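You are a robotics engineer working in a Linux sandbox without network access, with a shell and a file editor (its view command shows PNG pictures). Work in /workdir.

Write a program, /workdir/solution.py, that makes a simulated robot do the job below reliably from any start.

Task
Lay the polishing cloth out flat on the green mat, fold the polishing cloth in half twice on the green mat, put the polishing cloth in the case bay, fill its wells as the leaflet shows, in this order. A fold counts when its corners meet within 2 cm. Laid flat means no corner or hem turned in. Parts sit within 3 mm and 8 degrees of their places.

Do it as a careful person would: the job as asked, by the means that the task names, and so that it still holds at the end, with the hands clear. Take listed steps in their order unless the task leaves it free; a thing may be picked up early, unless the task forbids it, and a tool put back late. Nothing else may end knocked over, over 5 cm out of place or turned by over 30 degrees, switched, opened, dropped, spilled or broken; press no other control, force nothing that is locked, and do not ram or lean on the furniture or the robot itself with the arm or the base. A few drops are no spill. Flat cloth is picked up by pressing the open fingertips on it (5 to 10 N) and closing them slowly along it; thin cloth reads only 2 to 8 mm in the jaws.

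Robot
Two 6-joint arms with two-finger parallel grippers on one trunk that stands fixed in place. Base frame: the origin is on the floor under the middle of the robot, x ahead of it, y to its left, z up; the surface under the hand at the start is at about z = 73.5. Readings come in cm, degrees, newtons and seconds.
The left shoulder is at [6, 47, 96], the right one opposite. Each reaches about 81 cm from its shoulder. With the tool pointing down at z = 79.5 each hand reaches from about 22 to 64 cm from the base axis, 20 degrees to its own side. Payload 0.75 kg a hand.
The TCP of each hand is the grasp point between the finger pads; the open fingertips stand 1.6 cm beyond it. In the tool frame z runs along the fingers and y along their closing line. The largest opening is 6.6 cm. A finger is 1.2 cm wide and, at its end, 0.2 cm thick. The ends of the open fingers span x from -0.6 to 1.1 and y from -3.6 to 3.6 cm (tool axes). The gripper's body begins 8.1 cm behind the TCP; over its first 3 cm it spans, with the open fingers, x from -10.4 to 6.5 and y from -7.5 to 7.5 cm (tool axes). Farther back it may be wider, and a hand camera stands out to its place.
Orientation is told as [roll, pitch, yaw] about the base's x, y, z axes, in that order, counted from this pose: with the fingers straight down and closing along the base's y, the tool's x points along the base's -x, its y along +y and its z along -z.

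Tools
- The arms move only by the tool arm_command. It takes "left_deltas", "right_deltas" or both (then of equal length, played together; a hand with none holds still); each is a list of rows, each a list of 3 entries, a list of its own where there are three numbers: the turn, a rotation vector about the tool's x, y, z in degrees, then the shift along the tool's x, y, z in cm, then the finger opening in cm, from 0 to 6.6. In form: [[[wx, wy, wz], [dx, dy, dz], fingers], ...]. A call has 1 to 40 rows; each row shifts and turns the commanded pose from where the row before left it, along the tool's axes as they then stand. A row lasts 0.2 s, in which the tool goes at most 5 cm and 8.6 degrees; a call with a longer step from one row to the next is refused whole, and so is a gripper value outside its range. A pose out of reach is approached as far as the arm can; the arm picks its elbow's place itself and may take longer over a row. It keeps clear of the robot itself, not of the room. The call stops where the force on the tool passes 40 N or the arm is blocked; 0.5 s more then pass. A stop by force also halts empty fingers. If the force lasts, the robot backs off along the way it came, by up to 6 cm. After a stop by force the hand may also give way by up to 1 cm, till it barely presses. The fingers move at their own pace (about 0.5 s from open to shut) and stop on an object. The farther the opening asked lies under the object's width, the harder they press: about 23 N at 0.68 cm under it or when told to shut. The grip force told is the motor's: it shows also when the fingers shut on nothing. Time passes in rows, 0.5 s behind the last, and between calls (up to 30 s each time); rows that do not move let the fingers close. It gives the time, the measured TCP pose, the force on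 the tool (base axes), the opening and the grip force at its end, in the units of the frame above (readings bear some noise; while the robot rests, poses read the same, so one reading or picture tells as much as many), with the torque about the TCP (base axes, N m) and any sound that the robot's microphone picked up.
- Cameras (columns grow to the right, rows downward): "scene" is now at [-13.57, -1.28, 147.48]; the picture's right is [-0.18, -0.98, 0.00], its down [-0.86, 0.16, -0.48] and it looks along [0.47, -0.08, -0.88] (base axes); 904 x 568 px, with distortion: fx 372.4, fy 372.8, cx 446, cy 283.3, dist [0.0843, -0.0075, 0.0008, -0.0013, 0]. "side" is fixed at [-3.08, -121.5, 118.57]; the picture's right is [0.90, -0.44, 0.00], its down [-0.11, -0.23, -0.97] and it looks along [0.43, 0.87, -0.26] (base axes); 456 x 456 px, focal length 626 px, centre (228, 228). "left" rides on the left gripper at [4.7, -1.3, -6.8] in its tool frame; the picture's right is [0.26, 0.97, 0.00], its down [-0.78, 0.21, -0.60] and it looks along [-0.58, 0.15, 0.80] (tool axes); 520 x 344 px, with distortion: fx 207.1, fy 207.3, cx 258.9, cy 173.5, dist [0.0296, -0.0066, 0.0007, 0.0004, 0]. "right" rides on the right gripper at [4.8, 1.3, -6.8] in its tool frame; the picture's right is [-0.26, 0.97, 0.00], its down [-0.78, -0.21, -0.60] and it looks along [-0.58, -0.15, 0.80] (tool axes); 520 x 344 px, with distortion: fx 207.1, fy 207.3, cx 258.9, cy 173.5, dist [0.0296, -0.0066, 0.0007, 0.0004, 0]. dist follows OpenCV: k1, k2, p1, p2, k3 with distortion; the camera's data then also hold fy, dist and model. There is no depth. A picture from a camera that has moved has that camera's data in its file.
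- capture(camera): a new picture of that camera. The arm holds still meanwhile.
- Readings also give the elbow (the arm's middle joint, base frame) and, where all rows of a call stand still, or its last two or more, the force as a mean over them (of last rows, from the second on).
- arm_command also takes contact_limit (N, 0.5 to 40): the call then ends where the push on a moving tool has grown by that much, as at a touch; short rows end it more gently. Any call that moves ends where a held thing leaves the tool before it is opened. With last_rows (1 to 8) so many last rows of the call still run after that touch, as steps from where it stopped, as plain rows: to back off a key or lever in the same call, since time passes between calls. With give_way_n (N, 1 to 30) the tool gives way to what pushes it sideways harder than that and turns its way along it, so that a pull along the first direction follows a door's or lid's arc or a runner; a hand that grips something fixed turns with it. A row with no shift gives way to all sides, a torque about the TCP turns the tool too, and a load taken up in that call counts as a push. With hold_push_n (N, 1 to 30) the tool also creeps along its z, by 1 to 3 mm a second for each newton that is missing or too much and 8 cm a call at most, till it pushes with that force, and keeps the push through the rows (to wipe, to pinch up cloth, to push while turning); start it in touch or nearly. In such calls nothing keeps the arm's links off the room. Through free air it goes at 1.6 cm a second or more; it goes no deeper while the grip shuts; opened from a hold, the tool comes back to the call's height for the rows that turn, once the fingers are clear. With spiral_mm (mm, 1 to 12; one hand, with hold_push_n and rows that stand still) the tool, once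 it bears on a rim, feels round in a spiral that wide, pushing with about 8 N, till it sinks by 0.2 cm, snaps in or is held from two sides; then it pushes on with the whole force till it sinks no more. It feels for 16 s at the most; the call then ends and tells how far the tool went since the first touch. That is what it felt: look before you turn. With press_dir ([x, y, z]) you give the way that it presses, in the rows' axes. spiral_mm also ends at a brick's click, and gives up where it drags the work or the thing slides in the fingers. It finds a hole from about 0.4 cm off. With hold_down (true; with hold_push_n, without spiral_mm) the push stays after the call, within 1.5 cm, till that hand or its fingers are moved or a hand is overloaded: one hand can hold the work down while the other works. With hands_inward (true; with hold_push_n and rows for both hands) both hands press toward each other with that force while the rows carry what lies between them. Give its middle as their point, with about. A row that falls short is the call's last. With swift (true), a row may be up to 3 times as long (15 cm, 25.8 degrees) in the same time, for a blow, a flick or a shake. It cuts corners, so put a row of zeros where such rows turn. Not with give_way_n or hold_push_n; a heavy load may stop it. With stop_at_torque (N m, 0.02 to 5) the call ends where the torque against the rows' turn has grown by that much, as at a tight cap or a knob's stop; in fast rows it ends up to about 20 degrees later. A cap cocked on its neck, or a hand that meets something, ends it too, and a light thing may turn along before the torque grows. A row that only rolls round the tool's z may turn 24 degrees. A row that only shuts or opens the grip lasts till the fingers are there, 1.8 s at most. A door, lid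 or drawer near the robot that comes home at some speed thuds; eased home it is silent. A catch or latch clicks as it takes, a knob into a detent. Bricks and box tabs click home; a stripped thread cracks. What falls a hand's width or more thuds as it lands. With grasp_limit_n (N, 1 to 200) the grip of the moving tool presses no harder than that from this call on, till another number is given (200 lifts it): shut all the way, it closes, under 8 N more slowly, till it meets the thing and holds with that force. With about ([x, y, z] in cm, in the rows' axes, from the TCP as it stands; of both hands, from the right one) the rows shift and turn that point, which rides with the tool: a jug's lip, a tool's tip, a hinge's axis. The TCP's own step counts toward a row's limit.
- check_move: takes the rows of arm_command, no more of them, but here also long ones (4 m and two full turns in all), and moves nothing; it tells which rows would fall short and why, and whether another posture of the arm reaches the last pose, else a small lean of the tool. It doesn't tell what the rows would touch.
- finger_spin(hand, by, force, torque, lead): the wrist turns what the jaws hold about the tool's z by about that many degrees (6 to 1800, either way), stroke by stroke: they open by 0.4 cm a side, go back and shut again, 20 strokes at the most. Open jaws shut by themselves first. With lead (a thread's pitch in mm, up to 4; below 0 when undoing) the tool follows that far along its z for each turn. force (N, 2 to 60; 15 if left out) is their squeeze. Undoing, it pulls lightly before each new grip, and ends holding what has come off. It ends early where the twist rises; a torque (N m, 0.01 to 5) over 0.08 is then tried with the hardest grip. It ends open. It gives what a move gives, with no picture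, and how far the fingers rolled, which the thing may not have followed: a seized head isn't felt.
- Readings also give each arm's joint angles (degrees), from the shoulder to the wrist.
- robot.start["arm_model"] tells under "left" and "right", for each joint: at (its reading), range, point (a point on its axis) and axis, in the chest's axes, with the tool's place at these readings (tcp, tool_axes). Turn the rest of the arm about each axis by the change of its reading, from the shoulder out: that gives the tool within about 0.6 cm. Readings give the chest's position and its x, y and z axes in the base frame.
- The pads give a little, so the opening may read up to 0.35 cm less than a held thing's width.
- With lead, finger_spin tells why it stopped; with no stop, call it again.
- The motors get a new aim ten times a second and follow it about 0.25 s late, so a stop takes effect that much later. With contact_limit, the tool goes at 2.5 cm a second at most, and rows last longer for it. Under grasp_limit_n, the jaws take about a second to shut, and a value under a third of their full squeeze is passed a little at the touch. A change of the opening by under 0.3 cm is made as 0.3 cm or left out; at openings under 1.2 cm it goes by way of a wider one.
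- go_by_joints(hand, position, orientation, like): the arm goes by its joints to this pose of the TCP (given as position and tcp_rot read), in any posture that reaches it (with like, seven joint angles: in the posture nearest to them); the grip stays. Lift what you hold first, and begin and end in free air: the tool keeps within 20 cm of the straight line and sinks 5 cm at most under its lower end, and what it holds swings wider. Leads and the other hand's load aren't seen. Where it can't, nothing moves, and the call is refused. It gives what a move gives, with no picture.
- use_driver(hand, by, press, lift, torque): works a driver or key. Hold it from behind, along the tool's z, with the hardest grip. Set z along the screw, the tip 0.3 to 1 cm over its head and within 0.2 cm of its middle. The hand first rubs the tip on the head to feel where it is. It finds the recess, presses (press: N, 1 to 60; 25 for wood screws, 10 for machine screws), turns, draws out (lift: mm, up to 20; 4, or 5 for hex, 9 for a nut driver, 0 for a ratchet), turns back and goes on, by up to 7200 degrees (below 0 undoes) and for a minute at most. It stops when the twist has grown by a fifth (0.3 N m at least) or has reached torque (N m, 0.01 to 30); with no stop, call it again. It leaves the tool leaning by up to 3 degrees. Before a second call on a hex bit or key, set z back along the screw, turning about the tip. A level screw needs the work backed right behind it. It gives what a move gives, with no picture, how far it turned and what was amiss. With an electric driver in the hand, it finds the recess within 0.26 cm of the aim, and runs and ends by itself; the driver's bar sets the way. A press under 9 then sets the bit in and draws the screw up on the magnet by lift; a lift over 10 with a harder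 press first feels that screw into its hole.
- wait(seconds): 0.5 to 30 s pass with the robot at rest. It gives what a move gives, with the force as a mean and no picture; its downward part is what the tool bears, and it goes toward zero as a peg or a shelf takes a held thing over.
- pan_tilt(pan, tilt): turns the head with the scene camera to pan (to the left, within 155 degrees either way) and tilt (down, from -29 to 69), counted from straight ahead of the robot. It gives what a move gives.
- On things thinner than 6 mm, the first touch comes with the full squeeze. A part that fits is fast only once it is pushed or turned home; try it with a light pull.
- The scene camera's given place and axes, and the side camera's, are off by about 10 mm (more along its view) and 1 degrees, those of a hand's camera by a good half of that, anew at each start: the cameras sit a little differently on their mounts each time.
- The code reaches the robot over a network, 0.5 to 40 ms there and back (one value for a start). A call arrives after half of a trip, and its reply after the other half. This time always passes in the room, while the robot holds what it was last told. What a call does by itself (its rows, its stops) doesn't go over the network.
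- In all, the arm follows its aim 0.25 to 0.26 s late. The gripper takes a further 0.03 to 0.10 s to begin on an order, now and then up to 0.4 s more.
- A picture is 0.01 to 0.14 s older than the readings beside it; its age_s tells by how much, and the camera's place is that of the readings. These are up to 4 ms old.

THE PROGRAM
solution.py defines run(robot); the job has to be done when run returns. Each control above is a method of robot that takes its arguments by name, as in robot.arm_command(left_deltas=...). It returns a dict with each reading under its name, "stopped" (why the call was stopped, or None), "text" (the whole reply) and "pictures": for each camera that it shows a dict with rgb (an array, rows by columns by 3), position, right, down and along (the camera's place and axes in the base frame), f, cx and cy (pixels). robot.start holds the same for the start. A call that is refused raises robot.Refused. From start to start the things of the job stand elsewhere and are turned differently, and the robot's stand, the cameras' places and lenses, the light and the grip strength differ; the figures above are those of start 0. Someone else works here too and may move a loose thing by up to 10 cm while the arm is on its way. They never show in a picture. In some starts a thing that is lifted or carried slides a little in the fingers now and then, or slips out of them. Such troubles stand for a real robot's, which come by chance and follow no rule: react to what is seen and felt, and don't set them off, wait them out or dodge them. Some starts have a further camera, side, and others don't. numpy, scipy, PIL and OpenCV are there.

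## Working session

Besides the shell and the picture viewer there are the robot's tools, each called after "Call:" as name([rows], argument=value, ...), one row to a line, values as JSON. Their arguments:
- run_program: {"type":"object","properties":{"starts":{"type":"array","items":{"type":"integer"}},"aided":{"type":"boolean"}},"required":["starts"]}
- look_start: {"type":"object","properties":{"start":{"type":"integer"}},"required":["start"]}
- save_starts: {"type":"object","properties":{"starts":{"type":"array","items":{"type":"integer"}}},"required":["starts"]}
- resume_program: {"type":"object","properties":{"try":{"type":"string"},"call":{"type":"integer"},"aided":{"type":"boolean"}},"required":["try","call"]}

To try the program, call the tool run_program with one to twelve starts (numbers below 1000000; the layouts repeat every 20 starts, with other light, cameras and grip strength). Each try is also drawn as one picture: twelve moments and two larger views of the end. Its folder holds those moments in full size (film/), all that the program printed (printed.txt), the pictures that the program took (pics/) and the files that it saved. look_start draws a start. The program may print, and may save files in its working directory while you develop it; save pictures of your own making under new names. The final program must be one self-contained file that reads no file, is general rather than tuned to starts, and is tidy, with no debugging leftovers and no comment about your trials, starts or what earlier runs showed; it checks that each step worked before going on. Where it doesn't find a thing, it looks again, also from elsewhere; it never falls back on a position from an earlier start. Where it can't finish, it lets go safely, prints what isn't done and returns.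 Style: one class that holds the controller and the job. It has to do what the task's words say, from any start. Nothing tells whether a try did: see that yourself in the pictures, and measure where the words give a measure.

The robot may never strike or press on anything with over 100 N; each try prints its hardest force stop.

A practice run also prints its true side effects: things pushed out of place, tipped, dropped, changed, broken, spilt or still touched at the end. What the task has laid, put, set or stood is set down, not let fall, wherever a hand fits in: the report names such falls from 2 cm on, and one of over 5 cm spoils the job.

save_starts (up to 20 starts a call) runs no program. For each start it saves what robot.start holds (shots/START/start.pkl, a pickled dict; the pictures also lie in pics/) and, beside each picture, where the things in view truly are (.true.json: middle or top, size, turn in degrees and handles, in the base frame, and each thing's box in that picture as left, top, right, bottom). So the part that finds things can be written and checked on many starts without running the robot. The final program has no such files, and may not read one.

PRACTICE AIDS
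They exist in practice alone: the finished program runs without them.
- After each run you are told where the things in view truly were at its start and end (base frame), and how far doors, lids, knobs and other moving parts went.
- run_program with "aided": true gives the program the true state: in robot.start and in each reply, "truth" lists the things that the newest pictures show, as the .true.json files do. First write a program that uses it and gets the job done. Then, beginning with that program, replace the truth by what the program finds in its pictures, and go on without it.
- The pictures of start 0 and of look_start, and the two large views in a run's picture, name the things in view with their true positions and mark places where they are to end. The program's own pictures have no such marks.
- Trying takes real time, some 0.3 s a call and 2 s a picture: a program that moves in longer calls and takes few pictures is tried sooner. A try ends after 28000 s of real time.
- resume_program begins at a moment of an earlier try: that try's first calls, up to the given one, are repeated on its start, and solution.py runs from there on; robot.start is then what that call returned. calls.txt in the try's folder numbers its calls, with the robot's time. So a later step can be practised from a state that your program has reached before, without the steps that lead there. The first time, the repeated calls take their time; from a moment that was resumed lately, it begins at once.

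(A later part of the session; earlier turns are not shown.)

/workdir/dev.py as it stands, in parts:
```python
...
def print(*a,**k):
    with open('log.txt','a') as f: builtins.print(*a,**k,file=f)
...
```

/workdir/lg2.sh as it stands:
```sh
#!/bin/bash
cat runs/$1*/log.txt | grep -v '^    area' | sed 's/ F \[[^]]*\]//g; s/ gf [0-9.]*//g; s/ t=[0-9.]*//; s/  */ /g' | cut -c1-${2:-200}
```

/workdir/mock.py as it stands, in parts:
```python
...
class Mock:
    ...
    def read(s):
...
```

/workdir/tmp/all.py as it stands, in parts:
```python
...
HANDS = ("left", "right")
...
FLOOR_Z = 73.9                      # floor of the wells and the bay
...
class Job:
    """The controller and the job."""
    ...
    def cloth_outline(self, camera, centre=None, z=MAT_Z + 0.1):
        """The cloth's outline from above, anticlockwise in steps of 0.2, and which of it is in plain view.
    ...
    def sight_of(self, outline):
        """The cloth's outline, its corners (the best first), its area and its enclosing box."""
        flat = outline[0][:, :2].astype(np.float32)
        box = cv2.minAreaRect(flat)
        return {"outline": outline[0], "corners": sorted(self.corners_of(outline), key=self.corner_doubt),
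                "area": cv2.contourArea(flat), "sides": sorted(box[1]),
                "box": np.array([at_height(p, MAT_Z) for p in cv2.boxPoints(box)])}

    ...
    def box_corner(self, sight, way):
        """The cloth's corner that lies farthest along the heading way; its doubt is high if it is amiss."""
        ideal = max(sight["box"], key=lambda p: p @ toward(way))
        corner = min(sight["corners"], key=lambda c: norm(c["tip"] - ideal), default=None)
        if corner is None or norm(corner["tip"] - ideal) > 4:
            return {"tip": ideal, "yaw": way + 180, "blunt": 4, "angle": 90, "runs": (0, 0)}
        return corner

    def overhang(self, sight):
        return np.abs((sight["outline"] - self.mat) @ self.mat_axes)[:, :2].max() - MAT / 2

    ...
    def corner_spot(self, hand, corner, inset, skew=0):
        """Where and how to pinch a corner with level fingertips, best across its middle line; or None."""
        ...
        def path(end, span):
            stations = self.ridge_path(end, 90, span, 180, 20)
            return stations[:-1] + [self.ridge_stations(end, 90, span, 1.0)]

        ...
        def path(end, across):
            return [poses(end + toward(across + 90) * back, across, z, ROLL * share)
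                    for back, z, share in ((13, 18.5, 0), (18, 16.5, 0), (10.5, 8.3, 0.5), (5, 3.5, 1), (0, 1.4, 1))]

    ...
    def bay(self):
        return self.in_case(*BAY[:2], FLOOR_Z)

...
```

View /workdir/tmp/m.png

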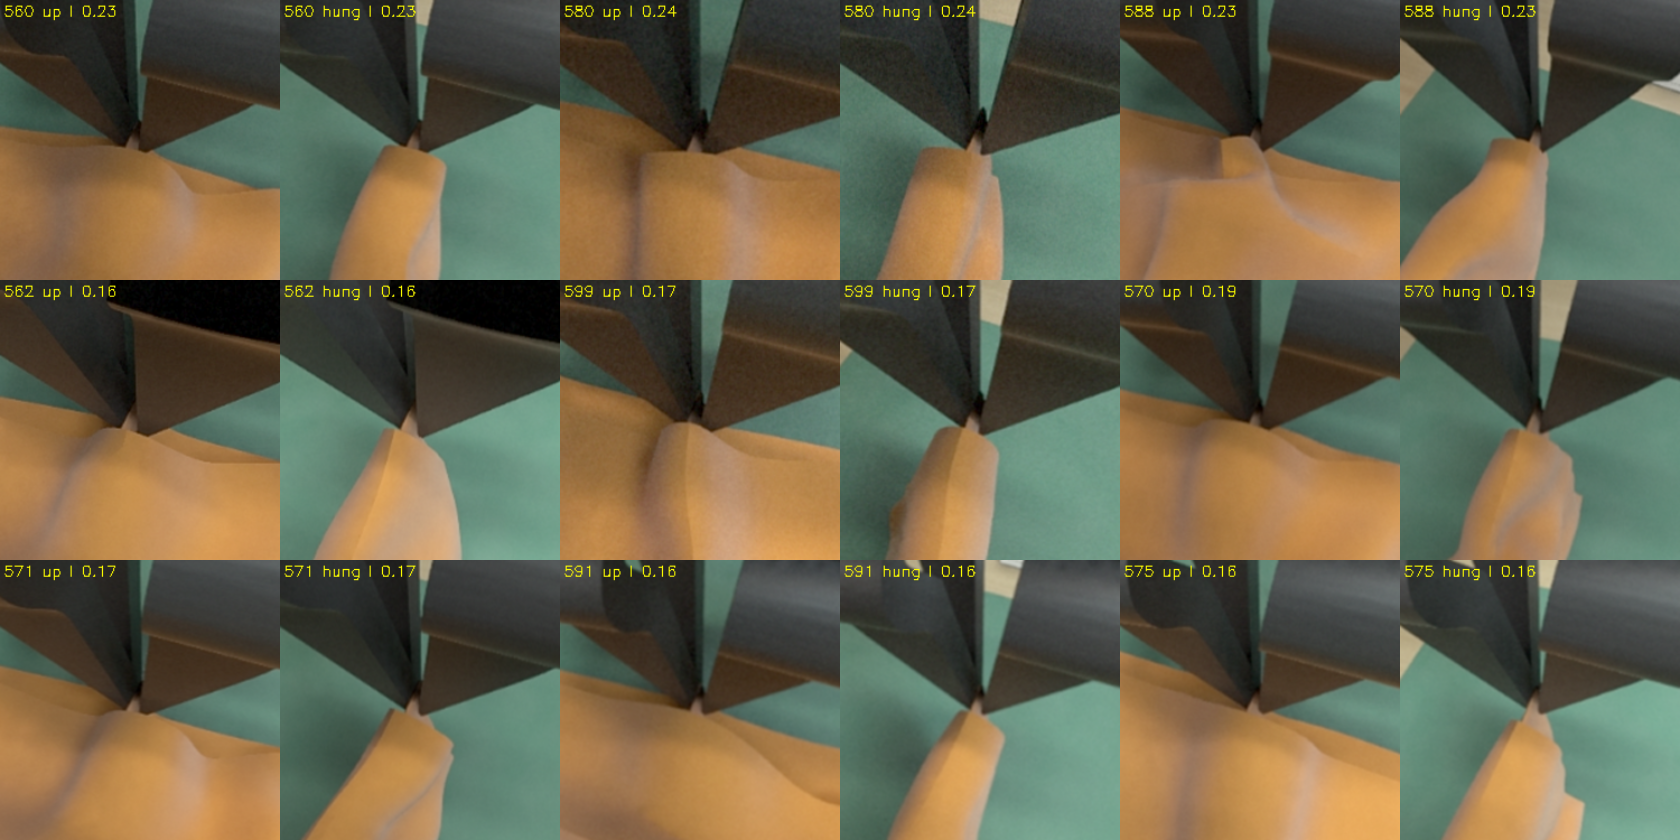

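```bash
cd /workdir && cat tmp/ed.py; cat > tmp/off.py <<'E'
import sys; sys.path.insert(0,'/workdir')
import os; os.chdir('/workdir/tmp/mock')
from dev import *
from builtins import print
def load(run,k):
    s=Job.__new__(Job); d,n,t=pickle.load(open(f'/workdir/runs/{run}/state_{k:02d}.pkl','rb')); s.__dict__.update(d); s.truth=t
    tag,cam,_,_,c,th=pickle.load(open(f'/workdir/runs/{run}/snap_{k:02d}.pkl','rb')); cam['rgb']=cam['rgb'].astype(np.float32)
    o=s.cloth_outline(cam) or s.cloth_outline(cam,s.bay(),FLOOR_Z+.6)
    return s,o and s.sight_of(o),cam
E
cat > tmp/t25.py <<'E'
exec(open('/workdir/tmp/off.py').read())
for run,k in (('107_start600',6),('107_start606',6),('107_start618',7),('107_start609',15),('107_start605',9)):
    s,sight,cam=load(run,k)
    c=s.box_corner(sight,45); print(run,'area %.0f'%sight['area'],c['tip']-s.bay(),round(c['yaw']),'ov %.1f'%s.overhang(sight),[(i,h[0]) for i in (2.3,3.5,5,8,11) for h in HANDS if s.corner_spot(h,c,i+.8)])
    print('  ',{n[:5]:(p[0]-s.bay())[:2].round(0).tolist() for n,p in s.places.items()})
E
python3 tmp/t25.py; ./lg2.sh 107_start600 170 | grep -A8 'R in bay' | head -12;  ./lg2.sh 107_start609 200 | tail -22 | grep -v 'miss'
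```

```text
def sub(p,a,b,n=1):
    p={'H':'src/00_head.py','A':'src/10_arms.py','C':'src/20_cams.py','CS':'src/30_cloth_sight.py','CH':'src/40_cloth_hand.py','FL':'src/45_flat.py','FO':'src/50_fold.py','S':'src/60_parts_sight.py','P':'src/70_parts.py','J':'src/90_job.py'}.get(p,p)
    t=open(p).read(); assert t.count(a)==n,(p,a,t.count(a)); open(p,'w').write(t.replace(a,b))
def put(p,name,text):
    """Replace the method name (with its decorator) by text."""
    import re
    p={'H':'src/00_head.py','A':'src/10_arms.py','C':'src/20_cams.py','CS':'src/30_cloth_sight.py','CH':'src/40_cloth_hand.py','FL':'src/45_flat.py','FO':'src/50_fold.py','S':'src/60_parts_sight.py','P':'src/70_parts.py','J':'src/90_job.py'}.get(p,p)
    t=open(p).read(); m=re.search(r'(    @staticmethod\n)?    def %s\(.*?(?=\n\n    (?:def |@|# -)|\Z)'%name,t,re.S); assert m,name
    new=t[:m.start()]+text.strip('\n')+t[m.end():] if text.strip() else t[:m.start()].rstrip('\n')+t[m.end():]
    open(p,'w').write(new.rstrip('\n')+'\n')
107_start600 area 228 [5.98 7.   0.6 ] -131 ov 22.2 [(3.5, 'r'), (5, 'r'), (8, 'r'), (11, 'r')]
   {'dust ': [-15.0, -2.0], 'lens ': [-24.0, -3.0], 'dusti': [-14.0, -8.0], 'swab ': [-23.0, 8.0], 'greas': [-15.0, 4.0], 'green': [-7.0, -25.0], 'red f': [-19.0, -13.0]}
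107_start606 area 241 [7.27 6.99 0.6 ] -135 ov 22.2 [(5, 'r'), (8, 'r'), (11, 'r')]
   {'dust ': [-16.0, -13.0], 'lens ': [-24.0, -12.0], 'dusti': [-18.0, 8.0], 'swab ': [-24.0, 7.0], 'greas': [-15.0, -4.0], 'green': [-22.0, 2.0], 'red f': [-8.0, -24.0]}
107_start618 area 226 [5.01 6.8  0.6 ] -128 ov 22.9 [(2.3, 'r'), (3.5, 'r'), (5, 'r'), (8, 'r'), (11, 'r')]
   {'dust ': [-17.0, 0.0], 'lens ': [-14.0, -7.0], 'dusti': [-23.0, 3.0], 'swab ': [-26.0, -3.0], 'greas': [-23.0, -8.0], 'green': [-19.0, 8.0], 'red f': [-22.0, -16.0]}
107_start609 area 241 [7.37 5.77 0.6 ] -137 ov 22.6 [(5, 'r'), (8, 'r'), (11, 'r')]
   {'dust ': [-15.0, 10.0], 'lens ': [-22.0, -12.0], 'dusti': [-22.0, 9.0], 'swab ': [-15.0, -19.0], 'greas': [-17.0, -3.0], 'green': [-20.0, 4.0], 'red f': [-21.0, -17.0]}
107_start605 area 218 [2.16 9.04 0.6 ] -119 ov 22.5 [(5, 'r'), (8, 'r'), (11, 'r')]
   {'dust ': [-23.0, 2.0], 'lens ': [-16.0, 4.0], 'dusti': [-13.0, -24.0], 'swab ': [-18.0, -7.0], 'greas': [-24.0, -4.0], 'green': [-24.0, -14.0], 'red f': [-15.0, -13.0]}
[211] R in bay: area 228 from [-8.51 -9.48] to [7.67 6.9 ]
[213] R neat? step 0.42 angle 92 blunt 0.1 sides [15.2 15.5]
R MEET True
R unfold-square - @261
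[215] SNAP 7 see [[11.7, -24.2, 0.6], [11.4, -24.8, 0.4], [11.3, -24.7, 0.3], [11.4, -24.4, 0.8]] top 75.8 open 0.26
[215] flat? area 228 hems [14.6 14.6 15.7 15.3] angles [90. 92. 97. 83.] blunt [0.4 0.3 0.5 0.3] over 22.1
[215] hem None
R draw
[217] SNAP 8 see [[11.7, -24.2, 0.6], [11.4, -24.8, 0.4], [11.3, -24.7, 0.3], [11.4, -24.4, 0.8]] top 75.8 open 0.26
[516] grease pot 0.87 [-11.84 -33.84 -0.2 ]
[516] green filter 0.87 [-14.13 -27.5 -0.2 ]
[516] red filter 0.81 [-16. -48.45 -0.2 ]
[516] R in bay: area 242 from [ -8.6 -10.03] to [8.19 6.03]
[518] R neat? step 0.33 angle 87 blunt 0.3 sides [15.3 15.9]
R MEET True
[531] down off [array([0.42, 0.25, 0.58])] | r at [ 9.6 -28.5 0.8] lag [-0.6 -0.2 -2.7] yaw 33 lean 1 op 4.58
[534] pinch | r at [ 8.8 -28.4 1.8] lag [ 0.3 -0.4 1. ] yaw 33 lean 1 op 0.19
[536] dragged | r at [-11.4 -11.1 0.5] lag [-1.2 -0.1 -0.2] yaw -165 lean 2 op 0.19
R unfold-square 0.19 @673
[541] SNAP 16 see [[-1.4, -2.1, 0.1], [3.2, -0.8, 0.1], [-5.3, 1.8, 0.1], [-15.0, -12.5, 1.3]] top 78.9 open 0.29
[541] flat? area 256 hems [11.8 23.1 14.7 23.1] angles [133. 90. 90. 101.] blunt [0.1 4. 4. 0.2] over -3.4
[541] hem (np.float64(5.2), np.float64(-1.0))
[556] down off [array([ 0.16, -0.44, 0.73]), array([-0.08, 0.1 , 0.12])] | l at [ 9.2 -5.5 0.7] lag [-0.8 1.4 -3.1] yaw -31 lean 31 op 4.56 | r at [-14.1 -12.1 0.1] lag [-0.6 -0.5 -1.4] yaw 57 lean 0 
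[559] pinch | l at [ 8.6 -4.6 1.4] lag [ 0.4 -0.4 1.2] yaw -31 lean 27 op 0.14 | r at [-14.1 -12.4 1.8] lag [0.1 0.2 0.8] yaw 57 lean 0 op 0.17
 [581] STOP stopped in row 1 (left hand): the held thing left the tool; the commanded pose is now the measured one
[581] hang 43.9 way -1 | l at [-14.1 24.7 32.7] lag [0. 0. 0.] yaw 43 lean 25 op 0.0 | r at [-13.9 -19.5 32.9] lag [0. 0. 0.] yaw 139 lean 26 op 0.17
R A-fail@728/43.9
[585] dragged | r at [-12.1 -11.1 0.1] lag [-0.5 -0.1 0.2] yaw 43 lean 0 op 0.16
R timeout
```

```bash
cd /workdir && python3 - <<'E'
import pickle,glob
for k in (15,16):
    d,n,t=pickle.load(open(f'runs/107_start609/state_{k:02d}.pkl','rb'))
    print(k,[(x['name'],x['centre'],x.get('tilt')) for x in t if 'brush' in x['name']])
E
grep -h ' hang ' runs/10[4-7]*/log.txt | sed 's/ F \[[^]]*\]//g; s/ gf [0-9.]*//g; s/ t=[0-9.]*//; s/  */ /g' | awk '$3>30.4' | sed -E 's/ at \[[^]]*\]//g; s/ yaw [-0-9]+ lean [0-9]+//g' | sort -k3 -n | cut -d' ' -f3- | tr '\n' ';' | sed 's/lag //g'
```

```text
15 [('dusting brush', [29.4, -15.5, 77.1], 0)]
16 [('dusting brush', [29.4, -15.5, 77.1], 0)]
30.5 way -1 | l [ 1. 1.8 -0.2] op 0.04 | r [ 1.1 -1.6 0.8] op 0.15;30.5 way -1 | l [ 0.4 1.8 -0. ] op 0.13 | r [ 1.2 -1.5 0.6] op 0.18;30.6 way -1 | l [ 0.9 1.7 -0.2] op 0.21 | r [ 1.2 -1.6 0.4] op 0.16;30.7 way -1 | l [ 1. 1.7 -0. ] op 0.13 | r [ 1.3 -1.7 0.1] op 0.2;31.0 way -1 | l [0. 0. 0.] op 0.1 | r [0. 0. 0.] op 0.0;31.1 way -1 | l [0. 0. 0.] op 0.0 | r [0. 0. 0.] op 0.22;32.5 way -1 | l [ 0. 1. -0.] op 0.0 | r [ 0.7 -1.1 0.9] op 0.13;33.9 way -1 | l [0.6 1.9 0.4] op 0.07 | r [ 1.7 -1.5 0.4] op 0.12;36.5 way -1 | l [ 0.8 1.9 -0.2] op 0.07 | r [ 1.5 -1.4 0.5] op 0.18;36.6 way -1 | l [ 0.8 1.5 -0.1] op 0.16 | r [ 1. -1.7 0.1] op 0.23;37.7 way 1 | l [1.1 1.9 0.6] op 0.16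 | r [ 0.5 -2. 1. ] op 0.18;38.8 way 1 | l [1.4 2.1 0.8] op 0.16 | r [ 0.8 -2.1 0.8] op 0.16;39.2 way -1 | l [1.5 1.7 0.1] op 0.22 | r [ 1. -1.5 -0. ] op 0.08;39.7 way -1 | l [ 0.7 1.6 -0. ] op 0.16 | r [ 1. -1.7 0. ] op 0.13;41.5 way -1 | l [ 0.2 1. -0. ] op 0.14 | r [ 0.6 -0.8 0.3] op 0.17;42.5 way -1 | l [ 0.1 0.8 -0.2] op 0.19 | r [ 0.4 -0.3 1. ] op 0.15;42.8 way -1 | l [0.3 0.5 0.2] op 0.2 | r [ 0.3 -0.3 -0.2] op 0.16;43.0 way -1 | l [0.4 0.3 0.1] op 0.15 | r [ 0.4 -0.3 0.1] op 0.11;43.0 way -1 | l [-0. 0.3 0.1] op 0.08 | r [ 0. -0.3 0.3] op 0.11;43.0 way -1 | l [-0.1 0.3 -0.1] op 0.06 | r [ 0.1 -0.2 0.4] op 0.14;43.9 way -1 | l [0. 0. 0.] op 0.0 | r [0. 0. 0.] op 0.17;
```

```bash
cd /workdir && ./lg2.sh 107_start618 190 | grep -A26 'R unfold-square -' | grep -v -E 'miss|flat\?|hem None' ; ./lg2.sh 107_start617 230 | grep -B1 -A1 'short by' | head -8;  ./lg2.sh 107_start614 230 | grep -B1 'short by' | head -5; grep -h 'B-fail' -B6 runs/107_start607/log.txt | cut -c1-250 | head -9
```

```text
R unfold-square - @306
[247] SNAP 8 see [[10.1, -23.9, 0.7], [10.9, -24.6, 0.6], [11.5, -24.7, 0.3], [8.9, -25.5, 1.0]] top 76.1 open 0.27
R draw
[247] draw out [ 7.29 -40.6 0.8 ]
[257] down off [array([0.14, 0.01, 2.03])] | r at [ 6.3 -40.7 2.2] lag [-0.5 -0.1 -2.6] yaw 4 lean 1 op 4.64
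 [258] STOP stopped in row 2 (right hand): the force on the tool passed its limit at 47 N (the readings are from after the stop); the commanded pose is now the measured one
[265] pinch | r at [ 5.7 -41.4 2.4] lag [0.4 0.7 0.4] yaw 5 lean 1 op 0.16
 [266] STOP stopped in row 6 (right hand): the held thing left the tool; the commanded pose is now the measured one
[267] dragged | r at [-13.1 -6. 0.2] lag [-0.6 0.8 0.1] yaw 119 lean 1 op 0.0
[269] SNAP 9 see [[8.0, -24.6, 0.7], [8.7, -25.5, 0.6], [9.3, -25.6, 0.3], [7.3, -25.8, 1.0]] top 75.8 open 0.27
R draw
[269] draw out [ 8.42 -25.25 0.8 ]
[280] down off [array([0.16, 0.08, 0.53])] | r at [ 8. -26.1 0.7] lag [-0.6 0.3 -2.1] yaw 88 lean 0 op 4.67
[283] pinch | r at [ 7.6 -26. 1.8] lag [ 0.3 -0.2 1. ] yaw 88 lean 1 op 0.29
[285] dragged | r at [-12.3 -5.4 0.5] lag [-1.4 0.1 -0.2] yaw -169 lean 2 op 0.26
[290] SNAP 10 see [[-12.9, -6.8, 1.5], [-13.7, -4.4, 2.8], [8.6, 2.5, 0.5], [-12.0, -6.8, 2.1]] top 79.0 open 0.28
R draw
[290] draw out [9.23 2.43 0.1 ]
[395] hem (np.float64(9.0), np.float64(-1.0))
 [405] TEXT left hand out of reach, approached as far as the arm can: row 1 (row 1: the arm would meet the robot's body; short by 0.3 cm and 0.0 degrees)
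 [406] TEXT left hand out of reach, approached as far as the arm can: row 1 (row 1: the arm would meet the robot's body; short by 0.4 cm and 0.0 degrees)
 [407] TEXT left hand out of reach, approached as far as the arm can: row 1 (row 1: the arm would meet the robot's body; short by 0.4 cm and 0.0 degrees)
 [408] TEXT left hand out of reach, approached as far as the arm can: row 1 (row 1: the arm would meet the robot's body; short by 0.3 cm and 0.0 degrees)
 [409] TEXT left hand out of reach, approached as far as the arm can: row 1 (row 1: the arm would meet the robot's body; short by 0.3 cm and 0.0 degrees)
 [410] TEXT left hand out of reach, approached as far as the arm can: row 1 (row 1: the arm would meet the robot's body; short by 0.3 cm and 0.0 degrees)
 [411] TEXT left hand out of reach, approached as far as the arm can: row 1 (row 1: the arm would meet the robot's body; short by 0.4 cm and 0.0 degrees)
[84] draw out [-20.79 -4.91 0.1 ]
 [94] TEXT left hand out of reach, approached as far as the arm can: row 1 (row 1: the arm would meet the robot's body; short by 0.3 cm and 0.0 degrees)
 [95] TEXT left hand out of reach, approached as far as the arm can: row 1 (row 1: the arm would meet the robot's body; short by 0.3 cm and 0.0 degrees)
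 [96] TEXT left hand out of reach, approached as far as the arm can: row 1 (row 1: the arm would meet the robot's body; short by 0.3 cm and 0.0 degrees)
 [97] TEXT left hand out of reach, approached as far as the arm can: row 1 (row 1: the arm would meet the robot's body; short by 0.3 cm and 0.0 degrees)
[557] miss [array([-0.01,  0.08]), array([-0.03, -0.09])] t=697.1
[562] slid 5.9,12/6.8,12 5.2,12/5.6,15 3.4,10/3.9,14 1.7,8/0.7,10 0.7,15  t=702.4 | l at [11.4 13.9  0.2] lag [ 1.8  4.3 -1.8] yaw -36 lean 34 F [-16.6, 0.5, 12.6] op 0.0 gf 25.9 | r at [ 11.3 -14.6   0.3] lag [ 1.3 -2.6 -1.1] yaw 31 lean 18 F [-18.8
[565] SNAP 16 see t=709.5 [[-18.0, -15.6, 0.1], [8.6, -17.2, 0.1], [12.8, 10.4, 0.1], [-16.7, 12.5, 0.1]] top 75.2 open 0.98
    area 866 sides 29.6 30.6 over 0.4 | [-16.7  12.4] y-50 a89 b0.4 r30,32 d0.2 | [-16.9 -16.6] y46 a101 b0.2 r31,18 d0.5 | [13.4 10.4] y-142 a85 b0.5 r32,17 d0.7
[565] flat? area 866 hems [29.5 30.1 29.  28.8] angles [ 85.  89. 101.  90.] blunt [0.5 0.4 0.2 4. ] over 0.4 t=709.5
[565] hem (np.float64(8.5), np.float64(1.0)) t=709.5
R B-fail@710/-
[567] SNAP 17 see t=710.6 [[-18.0, -15.6, 0.1], [8.6, -17.2, 0.1], [12.8, 10.4, 0.1], [-16.7, 12.5, 0.1]] top 75.2 open 0.98
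    area 866 sides 29.6 30.6 over 0.4 | [-16.7  12.4] y-49 a89 b0.4 r30,32 d0.2 | [-17.  -16.6] y46 a101 b0.2 r31,19 d0.5 | [13.4 10.5] y-142 a84 b0.6 r32,16 d0.8
```

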